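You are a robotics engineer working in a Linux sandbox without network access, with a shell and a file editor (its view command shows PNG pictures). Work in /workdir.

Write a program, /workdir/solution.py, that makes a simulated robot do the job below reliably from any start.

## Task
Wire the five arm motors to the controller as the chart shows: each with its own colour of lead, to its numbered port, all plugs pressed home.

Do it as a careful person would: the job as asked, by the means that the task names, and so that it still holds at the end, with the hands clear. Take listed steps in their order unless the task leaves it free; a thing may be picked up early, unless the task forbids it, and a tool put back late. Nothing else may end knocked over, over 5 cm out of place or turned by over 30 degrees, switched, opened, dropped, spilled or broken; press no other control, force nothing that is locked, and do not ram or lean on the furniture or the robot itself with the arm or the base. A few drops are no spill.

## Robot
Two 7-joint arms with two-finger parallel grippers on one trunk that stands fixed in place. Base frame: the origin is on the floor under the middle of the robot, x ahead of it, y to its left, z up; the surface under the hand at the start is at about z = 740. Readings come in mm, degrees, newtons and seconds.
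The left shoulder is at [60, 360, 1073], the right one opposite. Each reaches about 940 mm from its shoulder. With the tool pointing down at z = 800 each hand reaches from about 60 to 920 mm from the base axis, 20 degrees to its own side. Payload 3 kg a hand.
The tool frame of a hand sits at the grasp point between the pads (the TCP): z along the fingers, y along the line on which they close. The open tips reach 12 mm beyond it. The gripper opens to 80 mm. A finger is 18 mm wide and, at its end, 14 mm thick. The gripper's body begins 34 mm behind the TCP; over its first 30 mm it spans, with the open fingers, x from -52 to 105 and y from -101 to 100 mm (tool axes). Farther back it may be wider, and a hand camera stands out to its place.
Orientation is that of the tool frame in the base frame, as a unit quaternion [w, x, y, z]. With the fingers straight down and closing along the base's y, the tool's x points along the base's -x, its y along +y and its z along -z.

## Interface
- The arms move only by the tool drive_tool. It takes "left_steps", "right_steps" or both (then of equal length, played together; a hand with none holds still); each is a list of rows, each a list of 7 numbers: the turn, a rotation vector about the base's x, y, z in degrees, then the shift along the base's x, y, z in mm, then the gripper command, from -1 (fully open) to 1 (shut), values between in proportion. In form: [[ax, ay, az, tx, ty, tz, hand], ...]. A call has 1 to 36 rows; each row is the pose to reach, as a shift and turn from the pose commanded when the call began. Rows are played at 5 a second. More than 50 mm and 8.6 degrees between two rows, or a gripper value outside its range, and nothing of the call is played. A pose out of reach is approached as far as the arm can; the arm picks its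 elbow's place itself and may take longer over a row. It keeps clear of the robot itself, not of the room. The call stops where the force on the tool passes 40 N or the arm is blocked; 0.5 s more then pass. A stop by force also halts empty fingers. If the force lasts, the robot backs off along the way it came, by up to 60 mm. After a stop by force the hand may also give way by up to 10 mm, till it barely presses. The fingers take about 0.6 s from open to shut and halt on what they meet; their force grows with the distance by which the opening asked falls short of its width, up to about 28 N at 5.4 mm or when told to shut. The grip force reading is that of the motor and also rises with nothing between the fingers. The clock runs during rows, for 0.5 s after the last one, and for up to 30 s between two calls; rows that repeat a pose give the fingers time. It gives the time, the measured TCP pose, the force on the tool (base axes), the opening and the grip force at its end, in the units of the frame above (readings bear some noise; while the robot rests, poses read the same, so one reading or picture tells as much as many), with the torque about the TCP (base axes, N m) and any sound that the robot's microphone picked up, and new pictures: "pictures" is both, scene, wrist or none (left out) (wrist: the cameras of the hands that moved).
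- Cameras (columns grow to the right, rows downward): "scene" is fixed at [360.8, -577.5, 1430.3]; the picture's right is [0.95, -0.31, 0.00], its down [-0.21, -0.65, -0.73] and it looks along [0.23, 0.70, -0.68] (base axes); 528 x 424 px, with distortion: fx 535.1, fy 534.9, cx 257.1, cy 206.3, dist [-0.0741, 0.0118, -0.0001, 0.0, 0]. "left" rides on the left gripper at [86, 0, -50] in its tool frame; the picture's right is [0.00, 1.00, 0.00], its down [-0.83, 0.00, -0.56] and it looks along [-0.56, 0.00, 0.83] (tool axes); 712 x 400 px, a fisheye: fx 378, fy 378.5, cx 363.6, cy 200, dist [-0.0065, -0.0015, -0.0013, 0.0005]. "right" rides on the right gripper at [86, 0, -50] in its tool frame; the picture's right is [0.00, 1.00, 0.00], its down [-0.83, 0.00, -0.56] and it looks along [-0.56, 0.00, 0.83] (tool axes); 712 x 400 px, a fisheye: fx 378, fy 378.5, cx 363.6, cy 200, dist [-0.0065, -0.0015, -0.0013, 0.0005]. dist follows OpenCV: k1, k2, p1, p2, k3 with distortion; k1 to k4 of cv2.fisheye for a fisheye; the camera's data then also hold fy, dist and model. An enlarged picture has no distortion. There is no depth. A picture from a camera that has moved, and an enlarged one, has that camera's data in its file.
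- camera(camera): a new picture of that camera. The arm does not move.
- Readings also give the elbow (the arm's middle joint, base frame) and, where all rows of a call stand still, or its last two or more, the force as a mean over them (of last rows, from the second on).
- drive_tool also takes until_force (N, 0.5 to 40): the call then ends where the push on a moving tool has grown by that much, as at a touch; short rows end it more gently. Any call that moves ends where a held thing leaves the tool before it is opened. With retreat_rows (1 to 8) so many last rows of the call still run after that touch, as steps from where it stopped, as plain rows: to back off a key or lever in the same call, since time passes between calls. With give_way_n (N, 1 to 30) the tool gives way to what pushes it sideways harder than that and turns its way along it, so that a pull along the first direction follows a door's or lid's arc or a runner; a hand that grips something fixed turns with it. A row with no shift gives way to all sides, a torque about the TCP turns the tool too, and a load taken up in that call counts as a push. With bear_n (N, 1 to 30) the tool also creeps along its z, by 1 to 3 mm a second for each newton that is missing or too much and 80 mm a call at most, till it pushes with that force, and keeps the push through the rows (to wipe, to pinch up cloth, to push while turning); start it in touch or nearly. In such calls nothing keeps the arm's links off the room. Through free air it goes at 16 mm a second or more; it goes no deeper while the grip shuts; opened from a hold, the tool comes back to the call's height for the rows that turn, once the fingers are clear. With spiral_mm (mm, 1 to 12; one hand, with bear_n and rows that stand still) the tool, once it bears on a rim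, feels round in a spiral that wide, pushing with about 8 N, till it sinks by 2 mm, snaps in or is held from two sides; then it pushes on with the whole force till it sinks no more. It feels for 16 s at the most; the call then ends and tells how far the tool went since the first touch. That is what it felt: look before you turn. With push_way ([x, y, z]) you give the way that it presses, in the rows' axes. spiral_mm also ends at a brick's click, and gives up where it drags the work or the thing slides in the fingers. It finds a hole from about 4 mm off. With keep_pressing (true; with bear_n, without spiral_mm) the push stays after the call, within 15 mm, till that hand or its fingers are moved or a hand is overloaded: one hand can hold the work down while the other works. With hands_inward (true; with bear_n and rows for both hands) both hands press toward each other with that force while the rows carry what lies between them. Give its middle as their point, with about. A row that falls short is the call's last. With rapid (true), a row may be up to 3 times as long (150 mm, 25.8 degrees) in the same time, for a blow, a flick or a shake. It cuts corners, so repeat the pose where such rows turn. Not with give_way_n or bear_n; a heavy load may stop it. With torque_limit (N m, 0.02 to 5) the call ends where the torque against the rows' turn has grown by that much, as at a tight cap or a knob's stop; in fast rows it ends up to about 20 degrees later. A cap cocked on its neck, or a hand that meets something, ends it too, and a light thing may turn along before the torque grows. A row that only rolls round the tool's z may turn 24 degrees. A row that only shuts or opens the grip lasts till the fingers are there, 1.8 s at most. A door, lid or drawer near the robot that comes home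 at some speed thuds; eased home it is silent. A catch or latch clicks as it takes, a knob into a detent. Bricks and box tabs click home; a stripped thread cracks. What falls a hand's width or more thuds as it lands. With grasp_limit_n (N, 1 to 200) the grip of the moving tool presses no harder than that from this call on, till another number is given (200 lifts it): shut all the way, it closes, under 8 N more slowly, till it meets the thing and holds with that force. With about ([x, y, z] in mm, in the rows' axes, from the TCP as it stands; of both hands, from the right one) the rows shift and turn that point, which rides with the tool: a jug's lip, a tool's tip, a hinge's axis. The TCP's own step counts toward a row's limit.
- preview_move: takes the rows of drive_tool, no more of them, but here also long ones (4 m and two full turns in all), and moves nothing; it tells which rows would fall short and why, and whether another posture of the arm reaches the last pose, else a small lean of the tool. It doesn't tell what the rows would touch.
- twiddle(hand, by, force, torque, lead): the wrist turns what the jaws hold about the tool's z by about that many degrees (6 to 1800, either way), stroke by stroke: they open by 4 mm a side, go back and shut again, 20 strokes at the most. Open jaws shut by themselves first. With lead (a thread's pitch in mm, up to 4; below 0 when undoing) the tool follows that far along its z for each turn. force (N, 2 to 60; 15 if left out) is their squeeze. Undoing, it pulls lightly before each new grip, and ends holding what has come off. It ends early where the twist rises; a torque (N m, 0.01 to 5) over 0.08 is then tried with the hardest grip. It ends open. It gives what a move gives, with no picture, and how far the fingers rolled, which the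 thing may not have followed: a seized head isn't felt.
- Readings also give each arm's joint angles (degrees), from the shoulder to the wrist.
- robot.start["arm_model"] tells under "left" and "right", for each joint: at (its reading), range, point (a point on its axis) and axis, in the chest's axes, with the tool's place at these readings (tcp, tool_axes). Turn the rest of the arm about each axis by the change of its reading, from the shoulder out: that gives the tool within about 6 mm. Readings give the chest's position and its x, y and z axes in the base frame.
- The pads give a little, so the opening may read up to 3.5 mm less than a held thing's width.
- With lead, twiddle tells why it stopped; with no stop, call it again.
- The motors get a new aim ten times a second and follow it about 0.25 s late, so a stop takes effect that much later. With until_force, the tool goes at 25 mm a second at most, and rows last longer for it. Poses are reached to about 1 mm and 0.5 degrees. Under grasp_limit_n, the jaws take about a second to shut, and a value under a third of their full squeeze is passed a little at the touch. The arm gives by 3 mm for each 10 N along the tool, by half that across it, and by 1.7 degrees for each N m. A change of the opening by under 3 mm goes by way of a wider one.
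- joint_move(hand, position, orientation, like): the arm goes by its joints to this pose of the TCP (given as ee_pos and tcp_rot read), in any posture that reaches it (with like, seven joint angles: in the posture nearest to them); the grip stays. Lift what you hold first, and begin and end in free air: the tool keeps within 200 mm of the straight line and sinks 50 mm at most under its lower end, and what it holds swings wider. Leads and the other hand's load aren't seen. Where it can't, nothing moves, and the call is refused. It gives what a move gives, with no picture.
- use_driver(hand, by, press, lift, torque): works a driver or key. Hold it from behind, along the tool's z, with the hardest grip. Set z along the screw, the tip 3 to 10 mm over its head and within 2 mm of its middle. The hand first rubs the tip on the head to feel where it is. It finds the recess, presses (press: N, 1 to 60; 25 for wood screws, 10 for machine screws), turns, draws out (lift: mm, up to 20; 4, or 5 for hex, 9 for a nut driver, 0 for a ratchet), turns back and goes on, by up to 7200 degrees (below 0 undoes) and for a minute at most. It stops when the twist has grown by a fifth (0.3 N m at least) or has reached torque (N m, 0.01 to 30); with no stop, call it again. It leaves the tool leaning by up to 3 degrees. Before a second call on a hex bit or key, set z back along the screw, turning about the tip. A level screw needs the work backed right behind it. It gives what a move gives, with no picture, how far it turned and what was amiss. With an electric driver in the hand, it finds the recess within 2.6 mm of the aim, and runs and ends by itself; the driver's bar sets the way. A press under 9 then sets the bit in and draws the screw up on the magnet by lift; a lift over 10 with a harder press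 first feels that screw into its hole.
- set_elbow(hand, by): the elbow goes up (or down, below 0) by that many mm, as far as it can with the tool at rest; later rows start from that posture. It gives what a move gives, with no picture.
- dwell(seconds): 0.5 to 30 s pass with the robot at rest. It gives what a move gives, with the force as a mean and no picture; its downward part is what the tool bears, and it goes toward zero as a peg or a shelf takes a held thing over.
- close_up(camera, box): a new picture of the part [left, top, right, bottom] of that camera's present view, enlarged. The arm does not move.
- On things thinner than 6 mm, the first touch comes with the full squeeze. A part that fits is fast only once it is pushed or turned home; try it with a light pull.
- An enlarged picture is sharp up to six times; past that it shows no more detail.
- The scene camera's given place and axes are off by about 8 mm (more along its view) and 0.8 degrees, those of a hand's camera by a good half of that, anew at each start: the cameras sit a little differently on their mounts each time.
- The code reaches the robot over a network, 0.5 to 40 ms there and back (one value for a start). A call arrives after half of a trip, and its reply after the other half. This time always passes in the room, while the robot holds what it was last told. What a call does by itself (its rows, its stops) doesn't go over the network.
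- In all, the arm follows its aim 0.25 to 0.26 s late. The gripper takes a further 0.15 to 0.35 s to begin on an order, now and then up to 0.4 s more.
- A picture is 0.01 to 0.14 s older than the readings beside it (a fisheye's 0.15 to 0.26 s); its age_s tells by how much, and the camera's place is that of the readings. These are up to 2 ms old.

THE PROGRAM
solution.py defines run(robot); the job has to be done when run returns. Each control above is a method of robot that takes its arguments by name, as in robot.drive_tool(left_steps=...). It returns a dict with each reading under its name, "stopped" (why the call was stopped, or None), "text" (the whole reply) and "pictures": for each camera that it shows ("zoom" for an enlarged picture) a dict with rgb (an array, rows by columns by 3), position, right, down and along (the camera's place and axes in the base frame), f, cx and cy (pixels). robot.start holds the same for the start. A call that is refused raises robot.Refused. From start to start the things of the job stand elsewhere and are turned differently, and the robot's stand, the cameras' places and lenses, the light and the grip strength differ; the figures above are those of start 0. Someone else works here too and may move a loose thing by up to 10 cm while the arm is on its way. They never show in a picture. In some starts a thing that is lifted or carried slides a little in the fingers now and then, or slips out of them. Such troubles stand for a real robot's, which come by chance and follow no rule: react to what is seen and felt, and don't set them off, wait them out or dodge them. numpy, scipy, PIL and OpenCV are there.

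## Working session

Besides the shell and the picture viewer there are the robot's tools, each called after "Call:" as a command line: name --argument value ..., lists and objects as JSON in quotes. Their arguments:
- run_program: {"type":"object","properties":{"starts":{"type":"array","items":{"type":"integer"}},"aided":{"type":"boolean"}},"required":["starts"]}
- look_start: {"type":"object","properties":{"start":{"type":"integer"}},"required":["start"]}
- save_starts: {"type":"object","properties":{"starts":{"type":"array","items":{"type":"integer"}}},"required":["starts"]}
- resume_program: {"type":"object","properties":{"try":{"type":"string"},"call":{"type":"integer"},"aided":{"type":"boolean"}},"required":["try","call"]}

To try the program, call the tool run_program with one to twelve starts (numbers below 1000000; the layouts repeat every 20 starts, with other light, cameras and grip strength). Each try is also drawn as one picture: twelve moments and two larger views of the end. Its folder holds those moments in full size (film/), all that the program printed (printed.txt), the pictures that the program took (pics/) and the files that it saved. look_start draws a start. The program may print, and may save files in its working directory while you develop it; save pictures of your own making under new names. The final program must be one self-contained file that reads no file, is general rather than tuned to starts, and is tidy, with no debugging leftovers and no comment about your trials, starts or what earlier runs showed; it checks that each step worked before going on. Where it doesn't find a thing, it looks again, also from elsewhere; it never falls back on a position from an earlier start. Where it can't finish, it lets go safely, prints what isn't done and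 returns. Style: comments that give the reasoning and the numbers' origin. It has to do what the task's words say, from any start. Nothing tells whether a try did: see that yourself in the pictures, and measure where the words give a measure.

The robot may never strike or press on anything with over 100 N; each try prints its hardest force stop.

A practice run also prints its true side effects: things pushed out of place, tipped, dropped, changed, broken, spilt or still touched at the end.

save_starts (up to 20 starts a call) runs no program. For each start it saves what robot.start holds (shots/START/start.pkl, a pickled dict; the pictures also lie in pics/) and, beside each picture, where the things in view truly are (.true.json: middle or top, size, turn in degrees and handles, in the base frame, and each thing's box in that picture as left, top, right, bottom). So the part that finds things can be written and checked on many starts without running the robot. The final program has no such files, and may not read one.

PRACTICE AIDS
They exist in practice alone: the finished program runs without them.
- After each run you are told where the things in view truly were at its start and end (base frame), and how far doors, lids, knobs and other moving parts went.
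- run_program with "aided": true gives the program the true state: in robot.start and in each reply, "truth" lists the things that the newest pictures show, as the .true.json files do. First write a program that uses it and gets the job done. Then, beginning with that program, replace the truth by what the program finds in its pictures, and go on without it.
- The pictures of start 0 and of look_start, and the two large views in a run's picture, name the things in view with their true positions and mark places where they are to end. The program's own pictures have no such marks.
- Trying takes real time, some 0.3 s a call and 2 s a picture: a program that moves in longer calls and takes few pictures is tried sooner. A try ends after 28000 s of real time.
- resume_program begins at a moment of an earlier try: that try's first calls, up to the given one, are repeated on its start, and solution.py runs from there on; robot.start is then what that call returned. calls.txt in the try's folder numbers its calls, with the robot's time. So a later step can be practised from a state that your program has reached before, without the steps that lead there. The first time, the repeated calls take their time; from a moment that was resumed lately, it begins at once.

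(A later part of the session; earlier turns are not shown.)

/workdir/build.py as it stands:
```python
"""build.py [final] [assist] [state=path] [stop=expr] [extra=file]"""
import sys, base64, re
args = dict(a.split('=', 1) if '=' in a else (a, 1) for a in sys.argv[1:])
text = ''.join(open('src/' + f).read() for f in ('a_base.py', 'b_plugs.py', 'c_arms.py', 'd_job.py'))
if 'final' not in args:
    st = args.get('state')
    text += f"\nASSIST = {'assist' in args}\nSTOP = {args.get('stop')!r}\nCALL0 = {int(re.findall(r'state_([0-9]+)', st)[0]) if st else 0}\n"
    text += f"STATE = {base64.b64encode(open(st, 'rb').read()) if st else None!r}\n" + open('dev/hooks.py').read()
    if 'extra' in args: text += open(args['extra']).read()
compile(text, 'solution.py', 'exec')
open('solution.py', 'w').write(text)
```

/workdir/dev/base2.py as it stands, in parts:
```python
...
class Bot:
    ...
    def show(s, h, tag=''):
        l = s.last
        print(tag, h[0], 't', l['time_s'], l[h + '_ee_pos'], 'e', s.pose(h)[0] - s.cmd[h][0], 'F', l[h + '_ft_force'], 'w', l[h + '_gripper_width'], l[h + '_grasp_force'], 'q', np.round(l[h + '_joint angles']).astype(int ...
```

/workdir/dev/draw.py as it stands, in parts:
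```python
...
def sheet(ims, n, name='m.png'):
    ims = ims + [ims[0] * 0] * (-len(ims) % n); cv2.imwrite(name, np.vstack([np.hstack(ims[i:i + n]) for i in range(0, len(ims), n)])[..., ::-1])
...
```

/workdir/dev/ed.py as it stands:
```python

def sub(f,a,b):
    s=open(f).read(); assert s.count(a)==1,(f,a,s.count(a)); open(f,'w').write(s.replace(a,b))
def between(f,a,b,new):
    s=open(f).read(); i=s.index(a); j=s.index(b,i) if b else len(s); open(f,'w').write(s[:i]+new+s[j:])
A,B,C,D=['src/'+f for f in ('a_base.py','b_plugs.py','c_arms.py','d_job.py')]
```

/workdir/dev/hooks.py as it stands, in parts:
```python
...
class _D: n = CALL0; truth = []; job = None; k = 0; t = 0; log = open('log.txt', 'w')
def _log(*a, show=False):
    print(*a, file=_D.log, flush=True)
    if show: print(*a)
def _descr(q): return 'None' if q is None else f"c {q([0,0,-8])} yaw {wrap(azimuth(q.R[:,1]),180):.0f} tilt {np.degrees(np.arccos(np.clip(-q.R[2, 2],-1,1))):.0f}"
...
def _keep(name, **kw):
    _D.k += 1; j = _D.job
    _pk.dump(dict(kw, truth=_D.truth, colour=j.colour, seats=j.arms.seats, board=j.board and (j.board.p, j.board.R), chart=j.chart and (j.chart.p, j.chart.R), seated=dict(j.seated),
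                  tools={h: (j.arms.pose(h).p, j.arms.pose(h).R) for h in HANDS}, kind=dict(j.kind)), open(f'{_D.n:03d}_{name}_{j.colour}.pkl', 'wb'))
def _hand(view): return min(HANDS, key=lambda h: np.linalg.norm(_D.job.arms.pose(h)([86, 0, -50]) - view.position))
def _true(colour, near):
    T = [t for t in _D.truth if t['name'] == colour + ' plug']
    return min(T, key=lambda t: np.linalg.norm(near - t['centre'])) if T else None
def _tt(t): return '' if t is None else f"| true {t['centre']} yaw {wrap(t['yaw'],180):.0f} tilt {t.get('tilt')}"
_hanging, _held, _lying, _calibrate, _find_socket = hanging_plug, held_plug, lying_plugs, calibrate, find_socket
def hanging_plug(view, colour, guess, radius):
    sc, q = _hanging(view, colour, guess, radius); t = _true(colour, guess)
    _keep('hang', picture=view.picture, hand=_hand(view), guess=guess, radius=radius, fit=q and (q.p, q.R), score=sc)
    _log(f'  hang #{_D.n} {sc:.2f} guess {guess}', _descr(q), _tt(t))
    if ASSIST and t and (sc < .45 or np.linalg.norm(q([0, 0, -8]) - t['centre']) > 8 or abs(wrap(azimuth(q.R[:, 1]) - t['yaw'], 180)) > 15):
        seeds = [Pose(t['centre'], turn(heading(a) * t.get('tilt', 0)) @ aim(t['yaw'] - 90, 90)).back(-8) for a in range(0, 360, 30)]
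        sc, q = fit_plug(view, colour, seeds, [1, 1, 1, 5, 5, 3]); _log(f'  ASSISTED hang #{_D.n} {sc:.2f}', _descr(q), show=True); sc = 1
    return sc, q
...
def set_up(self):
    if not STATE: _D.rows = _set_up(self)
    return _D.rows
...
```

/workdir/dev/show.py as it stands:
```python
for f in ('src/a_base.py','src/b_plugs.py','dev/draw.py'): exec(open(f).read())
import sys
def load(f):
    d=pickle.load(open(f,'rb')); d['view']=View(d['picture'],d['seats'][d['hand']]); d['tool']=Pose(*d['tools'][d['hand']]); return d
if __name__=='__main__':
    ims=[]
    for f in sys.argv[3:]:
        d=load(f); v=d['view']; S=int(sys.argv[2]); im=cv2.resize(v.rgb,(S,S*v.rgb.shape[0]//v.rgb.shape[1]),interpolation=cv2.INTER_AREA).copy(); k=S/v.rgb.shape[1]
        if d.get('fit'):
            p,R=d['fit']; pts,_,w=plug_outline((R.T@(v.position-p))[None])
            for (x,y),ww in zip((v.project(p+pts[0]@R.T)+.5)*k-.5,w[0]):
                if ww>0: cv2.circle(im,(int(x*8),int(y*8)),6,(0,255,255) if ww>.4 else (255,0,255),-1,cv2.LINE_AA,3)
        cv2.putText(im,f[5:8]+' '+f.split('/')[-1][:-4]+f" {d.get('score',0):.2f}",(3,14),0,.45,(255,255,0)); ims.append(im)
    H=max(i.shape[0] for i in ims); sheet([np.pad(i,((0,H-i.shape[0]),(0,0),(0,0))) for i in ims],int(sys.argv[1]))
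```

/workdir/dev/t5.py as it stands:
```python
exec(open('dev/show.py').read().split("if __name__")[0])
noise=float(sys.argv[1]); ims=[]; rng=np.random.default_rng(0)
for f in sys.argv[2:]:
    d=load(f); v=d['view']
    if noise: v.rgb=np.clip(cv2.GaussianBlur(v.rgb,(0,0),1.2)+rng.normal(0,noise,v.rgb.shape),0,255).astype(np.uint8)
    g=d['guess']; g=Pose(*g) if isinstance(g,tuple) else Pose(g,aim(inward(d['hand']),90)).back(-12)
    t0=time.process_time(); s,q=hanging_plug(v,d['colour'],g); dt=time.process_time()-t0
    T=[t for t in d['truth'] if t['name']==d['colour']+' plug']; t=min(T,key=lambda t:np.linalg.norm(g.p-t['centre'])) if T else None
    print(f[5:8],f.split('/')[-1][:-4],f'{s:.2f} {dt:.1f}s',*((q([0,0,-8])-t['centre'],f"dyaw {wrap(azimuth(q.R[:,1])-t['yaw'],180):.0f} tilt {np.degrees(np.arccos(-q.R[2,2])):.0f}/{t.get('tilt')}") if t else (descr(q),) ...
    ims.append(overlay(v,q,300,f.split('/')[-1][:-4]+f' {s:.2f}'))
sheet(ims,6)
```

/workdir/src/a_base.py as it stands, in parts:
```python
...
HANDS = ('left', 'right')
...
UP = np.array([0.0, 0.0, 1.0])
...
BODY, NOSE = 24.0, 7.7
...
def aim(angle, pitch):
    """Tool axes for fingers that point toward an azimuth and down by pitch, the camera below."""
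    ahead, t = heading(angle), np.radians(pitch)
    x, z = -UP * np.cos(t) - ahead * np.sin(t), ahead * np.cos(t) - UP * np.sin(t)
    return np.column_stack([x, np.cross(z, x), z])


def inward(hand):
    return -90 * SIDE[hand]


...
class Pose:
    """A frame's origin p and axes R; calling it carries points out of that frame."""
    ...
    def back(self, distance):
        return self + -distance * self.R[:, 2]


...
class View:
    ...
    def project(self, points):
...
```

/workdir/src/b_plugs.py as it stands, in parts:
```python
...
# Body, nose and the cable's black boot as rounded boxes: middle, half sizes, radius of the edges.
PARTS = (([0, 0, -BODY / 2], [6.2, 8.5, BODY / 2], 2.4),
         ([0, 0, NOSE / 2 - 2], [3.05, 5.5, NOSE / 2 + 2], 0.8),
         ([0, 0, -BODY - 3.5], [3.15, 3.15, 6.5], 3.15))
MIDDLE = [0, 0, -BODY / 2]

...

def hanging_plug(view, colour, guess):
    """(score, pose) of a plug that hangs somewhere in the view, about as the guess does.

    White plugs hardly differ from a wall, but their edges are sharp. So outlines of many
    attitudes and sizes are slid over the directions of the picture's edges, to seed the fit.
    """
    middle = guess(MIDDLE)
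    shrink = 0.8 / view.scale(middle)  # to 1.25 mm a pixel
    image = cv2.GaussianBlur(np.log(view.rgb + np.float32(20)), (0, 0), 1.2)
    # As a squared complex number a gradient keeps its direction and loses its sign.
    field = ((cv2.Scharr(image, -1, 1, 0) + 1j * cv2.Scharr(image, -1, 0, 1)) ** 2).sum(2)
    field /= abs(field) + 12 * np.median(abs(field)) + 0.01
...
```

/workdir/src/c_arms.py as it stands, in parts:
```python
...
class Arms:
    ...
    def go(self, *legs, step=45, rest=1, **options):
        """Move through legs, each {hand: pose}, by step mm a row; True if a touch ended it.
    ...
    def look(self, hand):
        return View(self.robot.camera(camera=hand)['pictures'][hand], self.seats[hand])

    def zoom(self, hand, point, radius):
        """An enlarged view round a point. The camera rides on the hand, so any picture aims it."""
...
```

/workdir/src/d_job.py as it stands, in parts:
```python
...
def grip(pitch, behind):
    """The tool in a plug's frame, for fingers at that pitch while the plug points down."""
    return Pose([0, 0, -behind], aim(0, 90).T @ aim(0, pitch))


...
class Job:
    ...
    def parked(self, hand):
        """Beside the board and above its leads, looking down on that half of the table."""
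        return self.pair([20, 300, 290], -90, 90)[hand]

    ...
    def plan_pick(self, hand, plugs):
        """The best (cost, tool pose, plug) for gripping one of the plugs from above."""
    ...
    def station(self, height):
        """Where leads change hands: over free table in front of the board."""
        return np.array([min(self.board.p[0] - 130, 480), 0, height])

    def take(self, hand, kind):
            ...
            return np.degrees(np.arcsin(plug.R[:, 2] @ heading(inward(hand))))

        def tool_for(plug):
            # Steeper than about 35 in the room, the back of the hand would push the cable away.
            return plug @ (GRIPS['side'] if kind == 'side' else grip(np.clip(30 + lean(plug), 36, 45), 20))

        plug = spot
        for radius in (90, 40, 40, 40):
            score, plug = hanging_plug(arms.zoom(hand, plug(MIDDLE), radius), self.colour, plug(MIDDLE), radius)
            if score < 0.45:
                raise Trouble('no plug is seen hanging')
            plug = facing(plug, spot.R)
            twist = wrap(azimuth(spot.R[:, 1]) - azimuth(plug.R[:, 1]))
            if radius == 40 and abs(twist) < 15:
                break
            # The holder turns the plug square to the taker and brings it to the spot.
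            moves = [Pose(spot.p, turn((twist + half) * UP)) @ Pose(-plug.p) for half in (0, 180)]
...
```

```bash
cd /workdir; cat > dev/e1.py <<'EOF'
exec(open('dev/ed.py').read())
between(B,"PARTS = (","MIDDLE =",'''PARTS = (([0, 0, -BODY / 2], [6.35, 8.65, BODY / 2 + 0.15], 2.2),
         ([0, 0, NOSE / 2 - 2], [3.3, 5.6, NOSE / 2 + 2.1], 1.0),
         ([0, 0, -BODY - 3.5], [3.15, 3.15, 6.5], 3.15))
''')
sub(D,"self.colour, plug(MIDDLE), radius)","self.colour, plug)")
s=open('dev/hooks.py').read()
s=s.replace('''def hanging_plug(view, colour, guess, radius):
    sc, q = _hanging(view, colour, guess, radius); t = _true(colour, guess)
    _keep('hang', picture=view.picture, hand=_hand(view), guess=guess, radius=radius, fit=q and (q.p, q.R), score=sc)
    _log(f'  hang #{_D.n} {sc:.2f} guess {guess}', _descr(q), _tt(t))''','''def hanging_plug(view, colour, guess):
    sc, q = _hanging(view, colour, guess); t = _true(colour, guess.p)
    _keep('hang', picture=view.picture, hand=_hand(view), guess=(guess.p, guess.R), fit=q and (q.p, q.R), score=sc)
    _log(f'  hang #{_D.n} {sc:.2f} guess {guess([0,0,-8])}', _descr(q), _tt(t))''')
open('dev/hooks.py','w').write(s)
EOF
python3 dev/e1.py; python3 dev/t5.py 0 runs/01[13]_start0/*hang*.pkl;  python3 dev/t5.py 8 runs/01[13]_start0/*hang*.pkl
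cat > dev/x2.py <<'EOF'
def _run(robot):
    job = Job(robot); job.set_up(); arms = job.arms; rng = np.random.default_rng(1)
    arms.opening = dict.fromkeys(HANDS, 50)
    arms.go({hand: job.parked(hand) for hand in HANDS}); T = {}
    for hand in HANDS:
        v = arms.look(hand); _keep('far', picture=v.picture, hand=hand)
        T.update({(t['name'], tuple(t['centre'])): t for t in _D.truth})
    goal = {}
    for hand, colour in (('left', 'white'), ('right', 'yellow')):
        P = [t for t in T.values() if t['name'] == colour + ' plug']
        _, tool, plug = job.plan_pick(hand, [(2, Pose(t['centre'], aim(t['yaw'] - 90, 0))) for t in P])
        if tool is None: print('no plan', colour, len(P)); continue
        goal[hand] = (tool + rng.normal(0, 5, 3) * [1, 1, 0], colour, plug)
    arms.opening = dict.fromkeys(HANDS, 32)
    arms.go({h: g[0].back(60) + 130 * UP for h, g in goal.items()}, {h: g[0].back(60) for h, g in goal.items()})
    for hand, (tool, job.colour, plug) in goal.items():
        v = arms.look(hand); _keep('near', picture=v.picture, hand=hand, around=plug.p)
    arms.go({h: g[0].back(60) + 200 * UP for h, g in goal.items()}, {h: (Pose(job.station(925), aim(inward(h), 90)) @ grip(15, 10)).back(100) + [0, 200 * (h == 'left'), 200 * (h == 'left')] for h in HANDS})
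    arms.zoom('right', job.station(935), 90)
    arms.go({h: (Pose(job.station(925), aim(inward(h), 90)) @ grip(15, 10)).back(100) + [0, -200 * (h == 'right'), 200 * (h == 'right')] for h in HANDS})
    arms.zoom('left', job.station(935), 90)
EOF
python3 build.py extra=dev/x2.py
```

```text
011 022_hang_white 0.68 2.7s [-1.6 -3.  -0.6] dyaw 1 tilt 13/12
011 024_hang_white 0.86 1.7s [-2.2  0.4  0.7] dyaw 0 tilt 11/10
011 040_hang_white 0.57 2.9s [-1.6 -0.  -0.9] dyaw -1 tilt 23/21
011 042_hang_white 0.42 1.7s [-1.1 17.  -2.5] dyaw -4 tilt 15/21
013 023_hang_white 0.70 2.5s [-2.4 -5.2  0.5] dyaw 0 tilt 17/15
013 025_hang_white 0.90 1.8s [-2.2 -0.8  0.1] dyaw 1 tilt 11/11
013 037_hang_white 0.54 2.7s [-1.  -1.7 -0.2] dyaw -5 tilt 16/17
013 039_hang_white 0.66 1.7s [-1.2 -0.3 -0.6] dyaw 2 tilt 16/17
013 068_hang_green 0.60 2.8s [ -0.  -10.2  -1.5] dyaw 13 tilt 20/13
013 070_hang_green 0.74 1.8s [ 0.5 -0.1  1.2] dyaw -0 tilt 11/11
013 081_hang_green 0.68 2.7s [-0.6 -0.4 -0.1] dyaw -4 tilt 13/13
013 083_hang_green 0.74 1.7s [ 0.   0.9 -0.3] dyaw 2 tilt 9/13
011 022_hang_white 0.17 2.9s [ 65.3 -66.9  26.6] dyaw -39 tilt 23/12
011 024_hang_white 0.36 1.9s [-2.3 -0.2  0.3] dyaw 1 tilt 11/10
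011 040_hang_white 0.26 2.8s [-20.3  50.2  65.1] dyaw 9 tilt 48/21
011 042_hang_white 0.40 1.6s [-21.6  13.2  21.4] dyaw 86 tilt 15/21
013 023_hang_white 0.21 2.6s [ -5.6 -52.   56.3] dyaw -27 tilt 14/15
013 025_hang_white 0.44 1.9s [-2.1 -0.9  0.1] dyaw 0 tilt 11/11
013 037_hang_white 0.24 2.7s [ 56.6 -38.   53. ] dyaw -61 tilt 23/17
013 039_hang_white 0.29 1.6s [-1.3  0.2 -0.5] dyaw 2 tilt 18/17
013 068_hang_green 0.20 2.9s [ 0.3 -8.7 -1.3] dyaw 12 tilt 13/13
013 070_hang_green 0.29 1.7s [-1.5  5.2  6.8] dyaw 0 tilt 10/11
013 081_hang_green 0.26 2.8s [ -2.  -14.2  -5.1] dyaw 43 tilt 12/13
013 083_hang_green 0.44 1.6s [-0.1  0.8  0.1] dyaw 1 tilt 12/13
```

Call:
run_program --starts '[21,22,23,24,25,26,27,28,29,30]' --aided true

```text
start 21: the program ran to its end; ended at 31 s after 21 calls; force stops 0; side effects: none; picture: runs/015_start21/film.png
truly, at the start (base frame, mm): red motor lead middle [628.0, 295.0, 743.0]; red plug middle [640.0, 211.0, 746.0], turned 24.0 degrees; red plug middle [680.0, 229.0, 746.0], turned 24.0 degrees; yellow motor lead middle [640.0, -285.0, 743.0]; yellow plug middle [658.0, -202.0, 746.0], turned -28.0 degrees; yellow plug middle [697.0, -222.0, 746.0], turned -28.0 degrees; green motor lead middle [545.0, 248.0, 743.0]; green plug middle [483.0, 189.0, 746.0], turned -31.0 degrees; green plug middle [521.0, 167.0, 746.0], turned -31.0 degrees; blue motor lead middle [524.0, -267.0, 743.0]; blue plug middle [478.0, -196.0, 746.0], turned 19.0 degrees; blue plug middle [519.0, -182.0, 746.0], turned 19.0 degrees; white motor lead middle [764.0, 297.0, 743.0]; white plug middle [729.0, 219.0, 746.0], turned -9.0 degrees; white plug middle [772.0, 212.0, 746.0], turned -9.0 degrees; wiring chart middle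 [860.0, -145.0, 873.0], turned -96.0 degrees
truly, at the end (base frame, mm): red motor lead middle [628.0, 295.0, 743.0]; red plug middle [640.0, 211.0, 746.0], turned 24.0 degrees; red plug middle [680.0, 229.0, 746.0], turned 24.0 degrees; yellow motor lead middle [640.0, -285.0, 743.0]; yellow plug middle [658.0, -202.0, 746.0], turned -28.0 degrees; yellow plug middle [697.0, -222.0, 746.0], turned -28.0 degrees; green motor lead middle [545.0, 248.0, 743.0]; green plug middle [483.0, 189.0, 746.0], turned -31.0 degrees; green plug middle [521.0, 167.0, 746.0], turned -31.0 degrees; blue motor lead middle [524.0, -267.0, 743.0]; blue plug middle [478.0, -196.0, 746.0], turned 19.0 degrees; blue plug middle [519.0, -182.0, 746.0], turned 19.0 degrees; white motor lead middle [764.0, 297.0, 743.0]; white plug middle [729.0, 219.0, 746.0], turned -9.0 degrees; white plug middle [772.0, 212.0, 746.0], turned -9.0 degrees
  calibrated (array([581.4, -10.2, 789.9]), np.float64(-0.04), {'left': array([ 0.2,  1.7,  2.8, -0.4,  0.1,  0.5]), 'right': array([ 1.9,  4.9, -7.1, -0.1, -0.3,  0.4])}) from [574.7 -17.3 790. ] in 6.1s
  chart [ 770.3 -137.   739.9] WAr2 SHy4 ELg1 WRb5 GRw3
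END #21 t30.8 real 72s cpu 10s {}

start 22: the program ran to its end; ended at 32 s after 21 calls; force stops 0; side effects: none; picture: runs/015_start22/film.png
truly, at the start (base frame, mm): red motor lead middle [682.0, 319.0, 743.0]; red plug middle [632.0, 251.0, 746.0], turned -21.0 degrees; red plug middle [673.0, 235.0, 746.0], turned -21.0 degrees; yellow motor lead middle [659.0, -290.0, 743.0]; yellow plug middle [651.0, -205.0, 746.0], turned -10.0 degrees; yellow plug middle [695.0, -213.0, 746.0], turned -10.0 degrees; green motor lead middle [504.0, 325.0, 743.0]; green plug middle [488.0, 242.0, 746.0], turned 5.0 degrees; green plug middle [532.0, 245.0, 746.0], turned 5.0 degrees; blue motor lead middle [497.0, -192.0, 743.0]; blue plug middle [433.0, -136.0, 746.0], turned 34.0 degrees; blue plug middle [470.0, -112.0, 746.0], turned 34.0 degrees; white motor lead middle [807.0, 272.0, 743.0]; white plug middle [819.0, 188.0, 746.0], turned 24.0 degrees; white plug middle [860.0, 206.0, 746.0], turned 24.0 degrees; wiring chart middle [888.0, -86.0, 873.0], turned -78.0 degrees
truly, at the end (base frame, mm): red motor lead middle [682.0, 319.0, 743.0]; red plug middle [632.0, 251.0, 746.0], turned -21.0 degrees; red plug middle [673.0, 235.0, 746.0], turned -21.0 degrees; yellow motor lead middle [659.0, -290.0, 743.0]; yellow plug middle [651.0, -205.0, 746.0], turned -10.0 degrees; yellow plug middle [695.0, -213.0, 746.0], turned -10.0 degrees; green motor lead middle [504.0, 325.0, 743.0]; green plug middle [488.0, 242.0, 746.0], turned 5.0 degrees; green plug middle [532.0, 245.0, 746.0], turned 5.0 degrees; blue motor lead middle [497.0, -192.0, 743.0]; blue plug middle [433.0, -136.0, 746.0], turned 34.0 degrees; blue plug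 middle [470.0, -112.0, 746.0], turned 34.0 degrees; white motor lead middle [807.0, 272.0, 743.0]; white plug middle [819.0, 188.0, 746.0], turned 24.0 degrees; white plug middle [860.0, 206.0, 746.0], turned 24.0 degrees
  calibrated (array([581.1,  40.9, 789.9]), np.float64(0.01), {'left': array([-0.9, -1.5,  1.9, -0.6,  0.2,  0.1]), 'right': array([-1.6,  1.1, -7.7, -0.7, -0.1,  0.1])}) from [577.3  42.7 790. ] in 5.7s
  chart [ 800.  -104.5  739.9] WAr2 SHy4 ELg1 WRb5 GRw3
END #21 t31.8 real 76s cpu 11s {}

start 23: the program ran to its end; ended at 28 s after 18 calls; force stops 0; side effects: none; picture: runs/015_start23/film.png
truly, at the start (base frame, mm): red motor lead middle [720.0, 259.0, 743.0]; red plug middle [676.0, 186.0, 746.0], turned -16.0 degrees; red plug middle [718.0, 174.0, 746.0], turned -16.0 degrees; yellow motor lead middle [749.0, -335.0, 743.0]; yellow plug middle [756.0, -251.0, 746.0], turned -20.0 degrees; yellow plug middle [798.0, -266.0, 746.0], turned -20.0 degrees; green motor lead middle [552.0, 262.0, 743.0]; green plug middle [540.0, 178.0, 746.0], turned 6.0 degrees; green plug middle [583.0, 183.0, 746.0], turned 6.0 degrees; blue motor lead middle [482.0, -284.0, 743.0]; blue plug middle [507.0, -203.0, 746.0], turned -32.0 degrees; blue plug middle [545.0, -227.0, 746.0], turned -32.0 degrees; white motor lead middle [884.0, 216.0, 743.0]; white plug middle [865.0, 133.0, 746.0], turned 3.0 degrees; white plug middle [909.0, 135.0, 746.0], turned 2.0 degrees
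truly, at the end (base frame, mm): red motor lead middle [720.0, 259.0, 743.0]; red plug middle [676.0, 186.0, 746.0], turned -16.0 degrees; red plug middle [718.0, 174.0, 746.0], turned -16.0 degrees; yellow motor lead middle [749.0, -335.0, 743.0]; yellow plug middle [756.0, -251.0, 746.0], turned -20.0 degrees; yellow plug middle [798.0, -266.0, 746.0], turned -20.0 degrees; green motor lead middle [552.0, 262.0, 743.0]; green plug middle [540.0, 178.0, 746.0], turned 6.0 degrees; green plug middle [583.0, 183.0, 746.0], turned 6.0 degrees; blue motor lead middle [482.0, -284.0, 743.0]; blue plug middle [507.0, -203.0, 746.0], turned -32.0 degrees; blue plug middle [545.0, -227.0, 746.0], turned -32.0 degrees; white motor lead middle [884.0, 216.0, 743.0]; white plug middle [865.0, 133.0, 746.0], turned 3.0 degrees; white plug middle [909.0, 135.0, 746.0], turned 2.0 degrees
  calibrated (array([631.1, -60. , 790. ]), np.float64(0.12), {'left': array([-0.1,  2.5,  6.1, -0.1,  0. ,  0.2]), 'right': array([-0.4, -3.5, -6.2, -0.4,  0.4, -0.1])}) from [630.7 -65.3 790. ] in 5.4s
  chart [ 866.7 -138.1  740. ] WAr2 SHy4 ELg1 WRb5 GRw3
   NOTE #18 ['the left wrist leant on something, up to 47 N', 'hardest press of base, trunk or arm so far: 46 N', 'stops so far: 1', 'stopped in row 17 (left hand): the arm was blocked; the commanded pose is now the measured one']
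100) + [0, 200 * (h == 'left'), 200 * (h == 'left')] for h in HANDS})
    ~~~~~~~^^^^^^^^^^^^^^^^^^^^^^^^^^^^^^^^^^^^^^^^^^^^^^^^^^^^^^^^^^^^^^^^^^^^^^^^^^^^^^^^^^^^^^^^^^^^^^^^^^^^^^^^^^^^^^^^^^^^^^^^^^^^^^^^^^^^^^^^^^^^^^^^^^^^^^^^^^^^^^^^^^^^^^^^^^^^^^^^^^^^^^^^^^^^^^^^^^^
  File "solution.py", line 625, in go
    if self.drive({hand: [[*rotvec(pose.R @ path[k].R.T), *(pose.p - path[k].p)]
       ~~~~~~~~~~^^^^^^^^^^^^^^^^^^^^^^^^^^^^^^^^^^^^^^^^^^^^^^^^^^^^^^^^^^^^^^^
                          for pose in path[k + 1:k + 37]] for hand, path in paths.items()},
                          ^^^^^^^^^^^^^^^^^^^^^^^^^^^^^^^^^^^^^^^^^^^^^^^^^^^^^^^^^^^^^^^^^
                  **options):
                  ^^^^^^^^^^
  File "solution.py", line 590, in drive
    raise Trouble(stop)
<run_path>.Trouble: stopped in row 17 (left hand): the arm was blocked; the commanded pose is now the measured one

END #18 t28.0 real 79s cpu 11s {}

start 24: the program ran to its end; ended at 31 s after 21 calls; force stops 0; side effects: none; picture: runs/015_start24/film.png
truly, at the start (base frame, mm): red motor lead middle [659.0, 269.0, 743.0]; red plug middle [632.0, 189.0, 746.0], turned -4.0 degrees; red plug middle [676.0, 186.0, 746.0], turned -4.0 degrees; yellow motor lead middle [686.0, -317.0, 743.0]; yellow plug middle [652.0, -238.0, 746.0], turned 8.0 degrees; yellow plug middle [696.0, -232.0, 746.0], turned 8.0 degrees; green motor lead middle [556.0, 299.0, 743.0]; green plug middle [522.0, 221.0, 746.0], turned -8.0 degrees; green plug middle [565.0, 214.0, 746.0], turned -8.0 degrees; blue motor lead middle [460.0, -280.0, 743.0]; blue plug middle [462.0, -196.0, 746.0], turned -17.0 degrees; blue plug middle [504.0, -208.0, 746.0], turned -17.0 degrees; white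 motor lead middle [774.0, 249.0, 743.0]; white plug middle [765.0, 165.0, 746.0], turned 9.0 degrees; white plug middle [809.0, 172.0, 746.0], turned 9.0 degrees; wiring chart middle [857.0, -96.0, 873.0], turned -98.0 degrees
truly, at the end (base frame, mm): red motor lead middle [659.0, 269.0, 743.0]; red plug middle [632.0, 189.0, 746.0], turned -4.0 degrees; red plug middle [676.0, 186.0, 746.0], turned -4.0 degrees; yellow motor lead middle [686.0, -317.0, 743.0]; yellow plug middle [652.0, -238.0, 746.0], turned 8.0 degrees; yellow plug middle [696.0, -232.0, 746.0], turned 8.0 degrees; green motor lead middle [556.0, 299.0, 743.0]; green plug middle [522.0, 221.0, 746.0], turned -8.0 degrees; green plug middle [565.0, 214.0, 746.0], turned -8.0 degrees; blue motor lead middle [460.0, -280.0, 743.0]; blue plug middle [462.0, -196.0, 746.0], turned -17.0 degrees; blue plug middle [504.0, -208.0, 746.0], turned -17.0 degrees; white motor lead middle [774.0, 249.0, 743.0]; white plug middle [765.0, 165.0, 746.0], turned 9.0 degrees; white plug middle [809.0, 172.0, 746.0], turned 9.0 degrees
  calibrated (array([580.7, -10. , 789.9]), np.float64(0.11), {'left': array([-0.5,  1.5,  6.2,  0.3,  0.3, -0.1]), 'right': array([-4.3,  2.9, 11.9, -0.1,  0. , -0.2])}) from [576.  -0. 790.] in 5.4s
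  chart [767.4 -82.8 739.9] WAr2 SHy4 ELg1 WRb5 GRw3
END #21 t30.5 real 80s cpu 10s {}

start 25: the program ran to its end; ended at 33 s after 18 calls; force stops 0; side effects: none; picture: runs/015_start25/film.png
truly, at the start (base frame, mm): red motor lead middle [678.0, 332.0, 743.0]; red plug middle [630.0, 262.0, 746.0], turned -19.0 degrees; red plug middle [671.0, 247.0, 746.0], turned -19.0 degrees; yellow motor lead middle [714.0, -243.0, 743.0]; yellow plug middle [672.0, -169.0, 746.0], turned 14.0 degrees; yellow plug middle [715.0, -158.0, 746.0], turned 14.0 degrees; green motor lead middle [471.0, 292.0, 743.0]; green plug middle [455.0, 208.0, 746.0], turned 4.0 degrees; green plug middle [499.0, 212.0, 746.0], turned 4.0 degrees; blue motor lead middle [576.0, -264.0, 743.0]; blue plug middle [541.0, -187.0, 746.0], turned 10.0 degrees; blue plug middle [584.0, -179.0, 746.0], turned 10.0 degrees; white motor lead middle [807.0, 240.0, 743.0]; white plug middle [753.0, 177.0, 746.0], turned -29.0 degrees; white plug middle [792.0, 155.0, 746.0], turned -30.0 degrees; rumpled club t-shirt middle [610.0, -471.0, 777.0]
truly, at the end (base frame, mm): red motor lead middle [678.0, 332.0, 743.0]; red plug middle [630.0, 262.0, 746.0], turned -19.0 degrees; red plug middle [671.0, 247.0, 746.0], turned -19.0 degrees; yellow motor lead middle [714.0, -243.0, 743.0]; yellow plug middle [672.0, -169.0, 746.0], turned 14.0 degrees; yellow plug middle [715.0, -158.0, 746.0], turned 14.0 degrees; green motor lead middle [471.0, 292.0, 743.0]; green plug middle [455.0, 208.0, 746.0], turned 4.0 degrees; green plug middle [499.0, 212.0, 746.0], turned 4.0 degrees; blue motor lead middle [576.0, -264.0, 743.0]; blue plug middle [541.0, -187.0,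 746.0], turned 10.0 degrees; blue plug middle [584.0, -179.0, 746.0], turned 10.0 degrees; white motor lead middle [807.0, 240.0, 743.0]; white plug middle [753.0, 177.0, 746.0], turned -29.0 degrees; white plug middle [792.0, 155.0, 746.0], turned -30.0 degrees; rumpled club t-shirt middle [610.0, -471.0, 777.0]
  calibrated (array([580.4,  40.3, 790. ]), np.float64(0.04), {'left': array([-0.8, -2.4,  2.4,  0.1, -0.3, -0.3]), 'right': array([ 0.2, -2.6, -1.8, -0.1, -0.3, -0.1])}) from [582.7  42.7 790. ] in 6.6s
  chart [828.2  25.8 740. ] WAr2 SHy4 ELg1 WRb5 GRw3
   NOTE #18 ['the left forearm leant on something, up to 42 N', 'hardest press of base, trunk or arm so far: 41 N', 'stops so far: 1', 'stopped in row 24 (left hand): the arm was blocked (forearm on something outside); the commanded pose is now the measured one']
 200 * (h == 'left')] for h in HANDS})
    ~~~~~~~^^^^^^^^^^^^^^^^^^^^^^^^^^^^^^^^^^^^^^^^^^^^^^^^^^^^^^^^^^^^^^^^^^^^^^^^^^^^^^^^^^^^^^^^^^^^^^^^^^^^^^^^^^^^^^^^^^^^^^^^^^^^^^^^^^^^^^^^^^^^^^^^^^^^^^^^^^^^^^^^^^^^^^^^^^^^^^^^^^^^^^^^^^^^^^^^^^^
  File "solution.py", line 625, in go
    if self.drive({hand: [[*rotvec(pose.R @ path[k].R.T), *(pose.p - path[k].p)]
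       ~~~~~~~~~~^^^^^^^^^^^^^^^^^^^^^^^^^^^^^^^^^^^^^^^^^^^^^^^^^^^^^^^^^^^^^^^
                          for pose in path[k + 1:k + 37]] for hand, path in paths.items()},
                          ^^^^^^^^^^^^^^^^^^^^^^^^^^^^^^^^^^^^^^^^^^^^^^^^^^^^^^^^^^^^^^^^^
                  **options):
                  ^^^^^^^^^^
  File "solution.py", line 590, in drive
    raise Trouble(stop)
<run_path>.Trouble: stopped in row 24 (left hand): the arm was blocked (forearm on something outside); the commanded pose is now the measured one

END #18 t33.4 real 58s cpu 12s {}

start 26: the program ran to its end; ended at 26 s after 18 calls; force stops 0; side effects: none; picture: runs/015_start26/film.png
truly, at the start (base frame, mm): red motor lead middle [626.0, 261.0, 744.0]; red plug middle [632.0, 182.0, 746.0], turned 24.0 degrees; red plug middle [671.0, 184.0, 746.0], turned 16.0 degrees; yellow motor lead middle [708.0, -384.0, 743.0]; yellow plug middle [654.0, -318.0, 746.0], turned 24.0 degrees; yellow plug middle [695.0, -300.0, 746.0], turned 24.0 degrees; green motor lead middle [574.0, 241.0, 745.0]; green plug middle [542.0, 158.0, 746.0], turned -8.0 degrees; green plug middle [586.0, 161.0, 746.0], turned -8.0 degrees; blue motor lead middle [595.0, -353.0, 743.0]; blue plug middle [560.0, -275.0, 746.0], turned 9.0 degrees; blue plug middle [604.0, -268.0, 746.0], turned 9.0 degrees; white motor lead middle [730.0, 288.0, 743.0]; white plug middle [710.0, 206.0, 746.0], turned 2.0 degrees; white plug middle [754.0, 207.0, 746.0], turned 2.0 degrees; wiring chart middle [908.0, -98.0, 873.0], turned -93.0 degrees
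truly, at the end (base frame, mm): red motor lead middle [626.0, 261.0, 744.0]; red plug middle [632.0, 182.0, 746.0], turned 24.0 degrees; red plug middle [671.0, 184.0, 746.0], turned 16.0 degrees; yellow motor lead middle [708.0, -384.0, 743.0]; yellow plug middle [654.0, -318.0, 746.0], turned 24.0 degrees; yellow plug middle [695.0, -300.0, 746.0], turned 24.0 degrees; green motor lead middle [574.0, 241.0, 745.0]; green plug middle [542.0, 158.0, 746.0], turned -8.0 degrees; green plug middle [586.0, 161.0, 746.0], turned -8.0 degrees; blue motor lead middle [595.0, -353.0, 743.0]; blue plug middle [560.0, -275.0, 746.0], turned 9.0 degrees; blue plug middle [604.0, -268.0, 746.0], turned 9.0 degrees; white motor lead middle [730.0, 288.0, 743.0]; white plug middle [710.0, 206.0, 746.0], turned 2.0 degrees; white plug middle [754.0, 207.0, 746.0], turned 2.0 degrees
  calibrated (array([581.2, -59.4, 790. ]), np.float64(-0.0), {'left': array([-0.3,  3.4, -1.5, -0.1, -0.1,  0.6]), 'right': array([-0.1, -0.7, -2.1, -0.9, -0.1,  0.1])}) from [578.7 -60.  790. ] in 5.9s
  chart [816.8 -94.1 740. ] WAr2 SHy4 ELg1 WRb5 GRw3
   NOTE #18 ['the left wrist leant on something, up to 27 N', 'stops so far: 1', 'stopped in row 18 (left hand): the arm was blocked; the commanded pose is now the measured one']
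100) + [0, 200 * (h == 'left'), 200 * (h == 'left')] for h in HANDS})
    ~~~~~~~^^^^^^^^^^^^^^^^^^^^^^^^^^^^^^^^^^^^^^^^^^^^^^^^^^^^^^^^^^^^^^^^^^^^^^^^^^^^^^^^^^^^^^^^^^^^^^^^^^^^^^^^^^^^^^^^^^^^^^^^^^^^^^^^^^^^^^^^^^^^^^^^^^^^^^^^^^^^^^^^^^^^^^^^^^^^^^^^^^^^^^^^^^^^^^^^^^^
  File "solution.py", line 625, in go
    if self.drive({hand: [[*rotvec(pose.R @ path[k].R.T), *(pose.p - path[k].p)]
       ~~~~~~~~~~^^^^^^^^^^^^^^^^^^^^^^^^^^^^^^^^^^^^^^^^^^^^^^^^^^^^^^^^^^^^^^^
                          for pose in path[k + 1:k + 37]] for hand, path in paths.items()},
                          ^^^^^^^^^^^^^^^^^^^^^^^^^^^^^^^^^^^^^^^^^^^^^^^^^^^^^^^^^^^^^^^^^
                  **options):
                  ^^^^^^^^^^
  File "solution.py", line 590, in drive
    raise Trouble(stop)
<run_path>.Trouble: stopped in row 18 (left hand): the arm was blocked; the commanded pose is now the measured one

END #18 t26.4 real 63s cpu 9s {}

start 27: the program ran to its end; ended at 30 s after 21 calls; force stops 0; side effects: none; picture: runs/015_start27/film.png
truly, at the start (base frame, mm): red motor lead middle [695.0, 298.0, 743.0]; red plug middle [641.0, 232.0, 746.0], turned -24.0 degrees; red plug middle [681.0, 214.0, 746.0], turned -24.0 degrees; yellow motor lead middle [716.0, -272.0, 743.0]; yellow plug middle [687.0, -192.0, 746.0], turned 5.0 degrees; yellow plug middle [731.0, -189.0, 746.0], turned 5.0 degrees; green motor lead middle [557.0, 323.0, 743.0]; green plug middle [549.0, 238.0, 746.0], turned 9.0 degrees; green plug middle [592.0, 246.0, 746.0], turned 9.0 degrees; blue motor lead middle [508.0, -257.0, 743.0]; blue plug middle [462.0, -185.0, 746.0], turned 18.0 degrees; blue plug middle [504.0, -172.0, 746.0], turned 18.0 degrees; white motor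 lead middle [800.0, 218.0, 743.0]; white plug middle [749.0, 150.0, 746.0], turned -22.0 degrees; white plug middle [790.0, 134.0, 746.0], turned -22.0 degrees; rumpled club t-shirt middle [610.0, -521.0, 777.0]
truly, at the end (base frame, mm): red motor lead middle [695.0, 298.0, 743.0]; red plug middle [641.0, 232.0, 746.0], turned -24.0 degrees; red plug middle [681.0, 214.0, 746.0], turned -24.0 degrees; yellow motor lead middle [716.0, -272.0, 743.0]; yellow plug middle [687.0, -192.0, 746.0], turned 5.0 degrees; yellow plug middle [731.0, -189.0, 746.0], turned 5.0 degrees; green motor lead middle [557.0, 323.0, 743.0]; green plug middle [549.0, 238.0, 746.0], turned 9.0 degrees; green plug middle [592.0, 246.0, 746.0], turned 9.0 degrees; blue motor lead middle [508.0, -257.0, 743.0]; blue plug middle [462.0, -185.0, 746.0], turned 18.0 degrees; blue plug middle [504.0, -172.0, 746.0], turned 18.0 degrees; white motor lead middle [800.0, 218.0, 743.0]; white plug middle [749.0, 150.0, 746.0], turned -22.0 degrees; white plug middle [790.0, 134.0, 746.0], turned -22.0 degrees
  calibrated (array([581.7, -10.4, 789.9]), np.float64(-0.02), {'left': array([-0.8,  4.7, -7.4,  0.1,  0.6, -0.3]), 'right': array([ 1.6, -0.2, -1. , -0. ,  0.5,  0.3])}) from [578.7 -16.  790. ] in 5.7s
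  chart [836.1 -79.8 739.9] WAr2 SHy4 ELg1 WRb5 GRw3
END #21 t30.4 real 81s cpu 11s {}

start 28: the program ran to its end; ended at 29 s after 18 calls; force stops 0; side effects: none; picture: runs/015_start28/film.png
truly, at the start (base frame, mm): red motor lead middle [723.0, 244.0, 743.0]; red plug middle [687.0, 168.0, 746.0], turned -10.0 degrees; red plug middle [730.0, 159.0, 746.0], turned -9.0 degrees; yellow motor lead middle [749.0, -359.0, 743.0]; yellow plug middle [725.0, -278.0, 746.0], turned 1.0 degrees; yellow plug middle [769.0, -277.0, 746.0], turned 1.0 degrees; green motor lead middle [506.0, 137.0, 743.0]; green plug middle [466.0, 62.0, 746.0], turned -13.0 degrees; green plug middle [509.0, 52.0, 746.0], turned -13.0 degrees; blue motor lead middle [561.0, -277.0, 743.0]; blue plug middle [518.0, -204.0, 746.0], turned 16.0 degrees; blue plug middle [560.0, -192.0, 746.0], turned 16.0 degrees; white motor lead middle [777.0, 272.0, 744.0]; white plug middle [788.0, 188.0, 746.0], turned 23.0 degrees; white plug middle [828.0, 205.0, 746.0], turned 21.0 degrees; rumpled club t-shirt middle [660.0, -571.0, 777.0]
truly, at the end (base frame, mm): red motor lead middle [723.0, 244.0, 743.0]; red plug middle [687.0, 168.0, 746.0], turned -10.0 degrees; red plug middle [730.0, 159.0, 746.0], turned -9.0 degrees; yellow motor lead middle [749.0, -359.0, 743.0]; yellow plug middle [725.0, -278.0, 746.0], turned 1.0 degrees; yellow plug middle [769.0, -277.0, 746.0], turned 1.0 degrees; green motor lead middle [506.0, 137.0, 743.0]; green plug middle [466.0, 62.0, 746.0], turned -13.0 degrees; green plug middle [509.0, 52.0, 746.0], turned -13.0 degrees; blue motor lead middle [561.0, -277.0, 743.0]; blue plug middle [518.0, -204.0, 746.0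], turned 16.0 degrees; blue plug middle [560.0, -192.0, 746.0], turned 16.0 degrees; white motor lead middle [777.0, 272.0, 744.0]; white plug middle [788.0, 188.0, 746.0], turned 23.0 degrees; white plug middle [828.0, 205.0, 746.0], turned 21.0 degrees; wiring chart middle [927.0, -127.0, 873.0], turned -92.0 degrees
  calibrated (array([630.6, -59.5, 789.9]), np.float64(-0.13), {'left': array([-1.4,  0.4,  9.1, -0.3,  0.4, -0.6]), 'right': array([ 4.2, -0.2, -1.7, -0.2,  0.2, -0.4])}) from [622.7 -65.3 790. ] in 5.5s
  chart [ 832.9 -124.1  739.9] WAr2 SHy4 ELg1 WRb5 GRw3
   NOTE #18 ['the left wrist leant on something, up to 52 N', 'hardest press of base, trunk or arm so far: 38 N', 'stops so far: 1', 'stopped in row 18 (left hand): the arm was blocked; the commanded pose is now the measured one']
100) + [0, 200 * (h == 'left'), 200 * (h == 'left')] for h in HANDS})
    ~~~~~~~^^^^^^^^^^^^^^^^^^^^^^^^^^^^^^^^^^^^^^^^^^^^^^^^^^^^^^^^^^^^^^^^^^^^^^^^^^^^^^^^^^^^^^^^^^^^^^^^^^^^^^^^^^^^^^^^^^^^^^^^^^^^^^^^^^^^^^^^^^^^^^^^^^^^^^^^^^^^^^^^^^^^^^^^^^^^^^^^^^^^^^^^^^^^^^^^^^^
  File "solution.py", line 625, in go
    if self.drive({hand: [[*rotvec(pose.R @ path[k].R.T), *(pose.p - path[k].p)]
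       ~~~~~~~~~~^^^^^^^^^^^^^^^^^^^^^^^^^^^^^^^^^^^^^^^^^^^^^^^^^^^^^^^^^^^^^^^
                          for pose in path[k + 1:k + 37]] for hand, path in paths.items()},
                          ^^^^^^^^^^^^^^^^^^^^^^^^^^^^^^^^^^^^^^^^^^^^^^^^^^^^^^^^^^^^^^^^^
                  **options):
                  ^^^^^^^^^^
  File "solution.py", line 590, in drive
    raise Trouble(stop)
<run_path>.Trouble: stopped in row 18 (left hand): the arm was blocked; the commanded pose is now the measured one

END #18 t28.8 real 67s cpu 10s {}

start 29: the program ran to its end; ended at 31 s after 21 calls; force stops 0; side effects: none; picture: runs/015_start29/film.png
truly, at the start (base frame, mm): red motor lead middle [665.0, 310.0, 743.0]; red plug middle [639.0, 229.0, 746.0], turned -3.0 degrees; red plug middle [683.0, 227.0, 746.0], turned -3.0 degrees; yellow motor lead middle [739.0, -236.0, 743.0]; yellow plug middle [700.0, -160.0, 746.0], turned 12.0 degrees; yellow plug middle [743.0, -151.0, 746.0], turned 12.0 degrees; green motor lead middle [477.0, 276.0, 743.0]; green plug middle [427.0, 208.0, 746.0], turned -21.0 degrees; green plug middle [468.0, 192.0, 746.0], turned -21.0 degrees; blue motor lead middle [452.0, -145.0, 743.0]; blue plug middle [434.0, -61.0, 746.0], turned -3.0 degrees; blue plug middle [478.0, -64.0, 746.0], turned -3.0 degrees; white motor lead middle [813.0, 316.0, 743.0]; white plug middle [762.0, 249.0, 746.0], turned -22.0 degrees; white plug middle [803.0, 232.0, 746.0], turned -22.0 degrees; wiring chart middle [914.0, -24.0, 873.0], turned -90.0 degrees
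truly, at the end (base frame, mm): red motor lead middle [665.0, 310.0, 743.0]; red plug middle [639.0, 229.0, 746.0], turned -3.0 degrees; red plug middle [683.0, 227.0, 746.0], turned -3.0 degrees; yellow motor lead middle [739.0, -236.0, 743.0]; yellow plug middle [700.0, -160.0, 746.0], turned 12.0 degrees; yellow plug middle [743.0, -151.0, 746.0], turned 12.0 degrees; green motor lead middle [477.0, 276.0, 743.0]; green plug middle [427.0, 208.0, 746.0], turned -21.0 degrees; green plug middle [468.0, 192.0, 746.0], turned -21.0 degrees; blue motor lead middle [452.0, -145.0, 743.0]; blue plug middle [434.0, -61.0, 746.0], turned -3.0 degrees; blue plug middle [478.0, -64.0, 746.0], turned -3.0 degrees; white motor lead middle [813.0, 316.0, 743.0]; white plug middle [762.0, 249.0, 746.0], turned -22.0 degrees; white plug middle [803.0, 232.0, 746.0], turned -22.0 degrees
  calibrated (array([581.5,  39.5, 790. ]), np.float64(-0.08), {'left': array([ 5.3,  1.4, -4.9,  0.1,  0.4, -0. ]), 'right': array([-0.6, -2.4, -3.6,  0.3,  0.2, -0.3])}) from [578.7  41.3 790. ] in 6.3s
  chart [823.7 -26.3 740. ] WAr2 SHy4 ELg1 WRb5 GRw3
END #21 t30.8 real 59s cpu 11s {}

start 30: the program ran to its end; ended at 28 s after 18 calls; force stops 0; side effects: none; picture: runs/015_start30/film.png
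truly, at the start (base frame, mm): red motor lead middle [653.0, 205.0, 743.0]; red plug middle [622.0, 126.0, 746.0], turned -6.0 degrees; red plug middle [666.0, 122.0, 746.0], turned -6.0 degrees; yellow motor lead middle [688.0, -367.0, 743.0]; yellow plug middle [689.0, -282.0, 746.0], turned -16.0 degrees; yellow plug middle [731.0, -294.0, 746.0], turned -16.0 degrees; green motor lead middle [403.0, 87.0, 743.0]; green plug middle [434.0, 8.0, 746.0], turned 37.0 degrees; green plug middle [469.0, 34.0, 746.0], turned 37.0 degrees; blue motor lead middle [563.0, -328.0, 743.0]; blue plug middle [521.0, -254.0, 746.0], turned 14.0 degrees; blue plug middle [564.0, -243.0, 746.0], turned 14.0 degrees; white motor lead middle [756.0, 228.0, 743.0]; white plug middle [761.0, 143.0, 746.0], turned 19.0 degrees; white plug middle [803.0, 157.0, 746.0], turned 18.0 degrees; rumpled club t-shirt middle [610.0, -571.0, 777.0]
truly, at the end (base frame, mm): red motor lead middle [653.0, 205.0, 743.0]; red plug middle [622.0, 126.0, 746.0], turned -6.0 degrees; red plug middle [666.0, 122.0, 746.0], turned -6.0 degrees; yellow motor lead middle [688.0, -367.0, 743.0]; yellow plug middle [689.0, -282.0, 746.0], turned -16.0 degrees; yellow plug middle [731.0, -294.0, 746.0], turned -16.0 degrees; green motor lead middle [403.0, 87.0, 743.0]; green plug middle [434.0, 8.0, 746.0], turned 37.0 degrees; green plug middle [469.0, 34.0, 746.0], turned 37.0 degrees; blue motor lead middle [563.0, -328.0, 743.0]; blue plug middle [521.0, -254.0, 746.0], turned 14.0 degrees; blue plug middle [564.0, -243.0, 746.0], turned 14.0 degrees; white motor lead middle [756.0, 228.0, 743.0]; white plug middle [761.0, 143.0, 746.0], turned 19.0 degrees; white plug middle [803.0, 157.0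, 746.0], turned 18.0 degrees; wiring chart middle [871.0, -111.0, 873.0], turned -89.0 degrees
  calibrated (array([581. , -60.3, 789.8]), np.float64(-0.03), {'left': array([-0. ,  0.9, -2. ,  0.2, -0.6,  0.3]), 'right': array([ -3.2,   1.4, -11.7,  -0. ,  -0.2,   0.5])}) from [581.3 -60.  790. ] in 5.7s
  chart [ 778.8 -115.1  739.8] WAr2 SHy4 ELg1 WRb5 GRw3
   NOTE #18 ['the left wrist leant on something, up to 39 N', 'stops so far: 1', 'stopped in row 18 (left hand): the arm was blocked; the commanded pose is now the measured one']
100) + [0, 200 * (h == 'left'), 200 * (h == 'left')] for h in HANDS})
    ~~~~~~~^^^^^^^^^^^^^^^^^^^^^^^^^^^^^^^^^^^^^^^^^^^^^^^^^^^^^^^^^^^^^^^^^^^^^^^^^^^^^^^^^^^^^^^^^^^^^^^^^^^^^^^^^^^^^^^^^^^^^^^^^^^^^^^^^^^^^^^^^^^^^^^^^^^^^^^^^^^^^^^^^^^^^^^^^^^^^^^^^^^^^^^^^^^^^^^^^^^
  File "solution.py", line 625, in go
    if self.drive({hand: [[*rotvec(pose.R @ path[k].R.T), *(pose.p - path[k].p)]
       ~~~~~~~~~~^^^^^^^^^^^^^^^^^^^^^^^^^^^^^^^^^^^^^^^^^^^^^^^^^^^^^^^^^^^^^^^
                          for pose in path[k + 1:k + 37]] for hand, path in paths.items()},
                          ^^^^^^^^^^^^^^^^^^^^^^^^^^^^^^^^^^^^^^^^^^^^^^^^^^^^^^^^^^^^^^^^^
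                  **options):
                  ^^^^^^^^^^
  File "solution.py", line 590, in drive
    raise Trouble(stop)
<run_path>.Trouble: stopped in row 18 (left hand): the arm was blocked; the commanded pose is now the measured one

END #18 t28.0 real 77s cpu 10s {}
```

```bash
cd /workdir; ls runs/015_start21/pics | head -40; cat > dev/m2.py <<'EOF'
exec(open('dev/show.py').read().split("if __name__")[0])
ims=[]
for n in (21,22,24,27,29):
    for f in sorted(glob.glob(f'runs/015_start{n}/pics/*zoom*.png'))[-2:]:
        im=cv2.imread(f)[...,::-1]; g=im[...,1].astype(float); print(n,f[-14:],np.median(np.abs(g-cv2.GaussianBlur(g,(0,0),2)))*1.48)
        ims.append(cv2.resize(im,(360,360),interpolation=cv2.INTER_AREA))
sheet(ims[::2]+ims[1::2],5)
ims=[]
for c in ('white','yellow'):
  for f in sorted(glob.glob(f'runs/015_start*/*near_{c}.pkl')):
    d=load(f); v=d['view']; u=v.project(d['around']).astype(int); ims.append(cv2.getRectSubPix(v.rgb,(360,240),(float(u[0]),float(u[1]))))
sheet(ims,5,'m2.png')
EOF
python3 dev/m2.py
```

```text
000_left.json
000_left.png
000_right.json
000_right.png
000_scene.json
000_scene.png
002_zoom.json
002_zoom.png
003_zoom.json
003_zoom.png
006_zoom.json
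006_zoom.png
007_left.json
007_left.png
008_zoom.json
008_zoom.png
009_right.json
009_right.png
011_zoom.json
011_zoom.png
012_zoom.json
012_zoom.png
015_left.json
015_left.png
016_right.json
016_right.png
018_left.json
018_left.png
019_right.json
019_right.png
022_zoom.json
022_zoom.png
024_zoom.json
024_zoom.png
21 s/022_zoom.png 0.9494585354723222
21 s/024_zoom.png 1.1317776342430712
22 s/022_zoom.png 0.9317788560058188
22 s/024_zoom.png 1.1808254635337225
24 s/022_zoom.png 0.8868478218385739
24 s/024_zoom.png 1.0870793657041407
27 s/022_zoom.png 0.8705479447801622
27 s/024_zoom.png 1.122400049052606
29 s/022_zoom.png 0.9799922886856421
29 s/024_zoom.png 1.145678786534254
```

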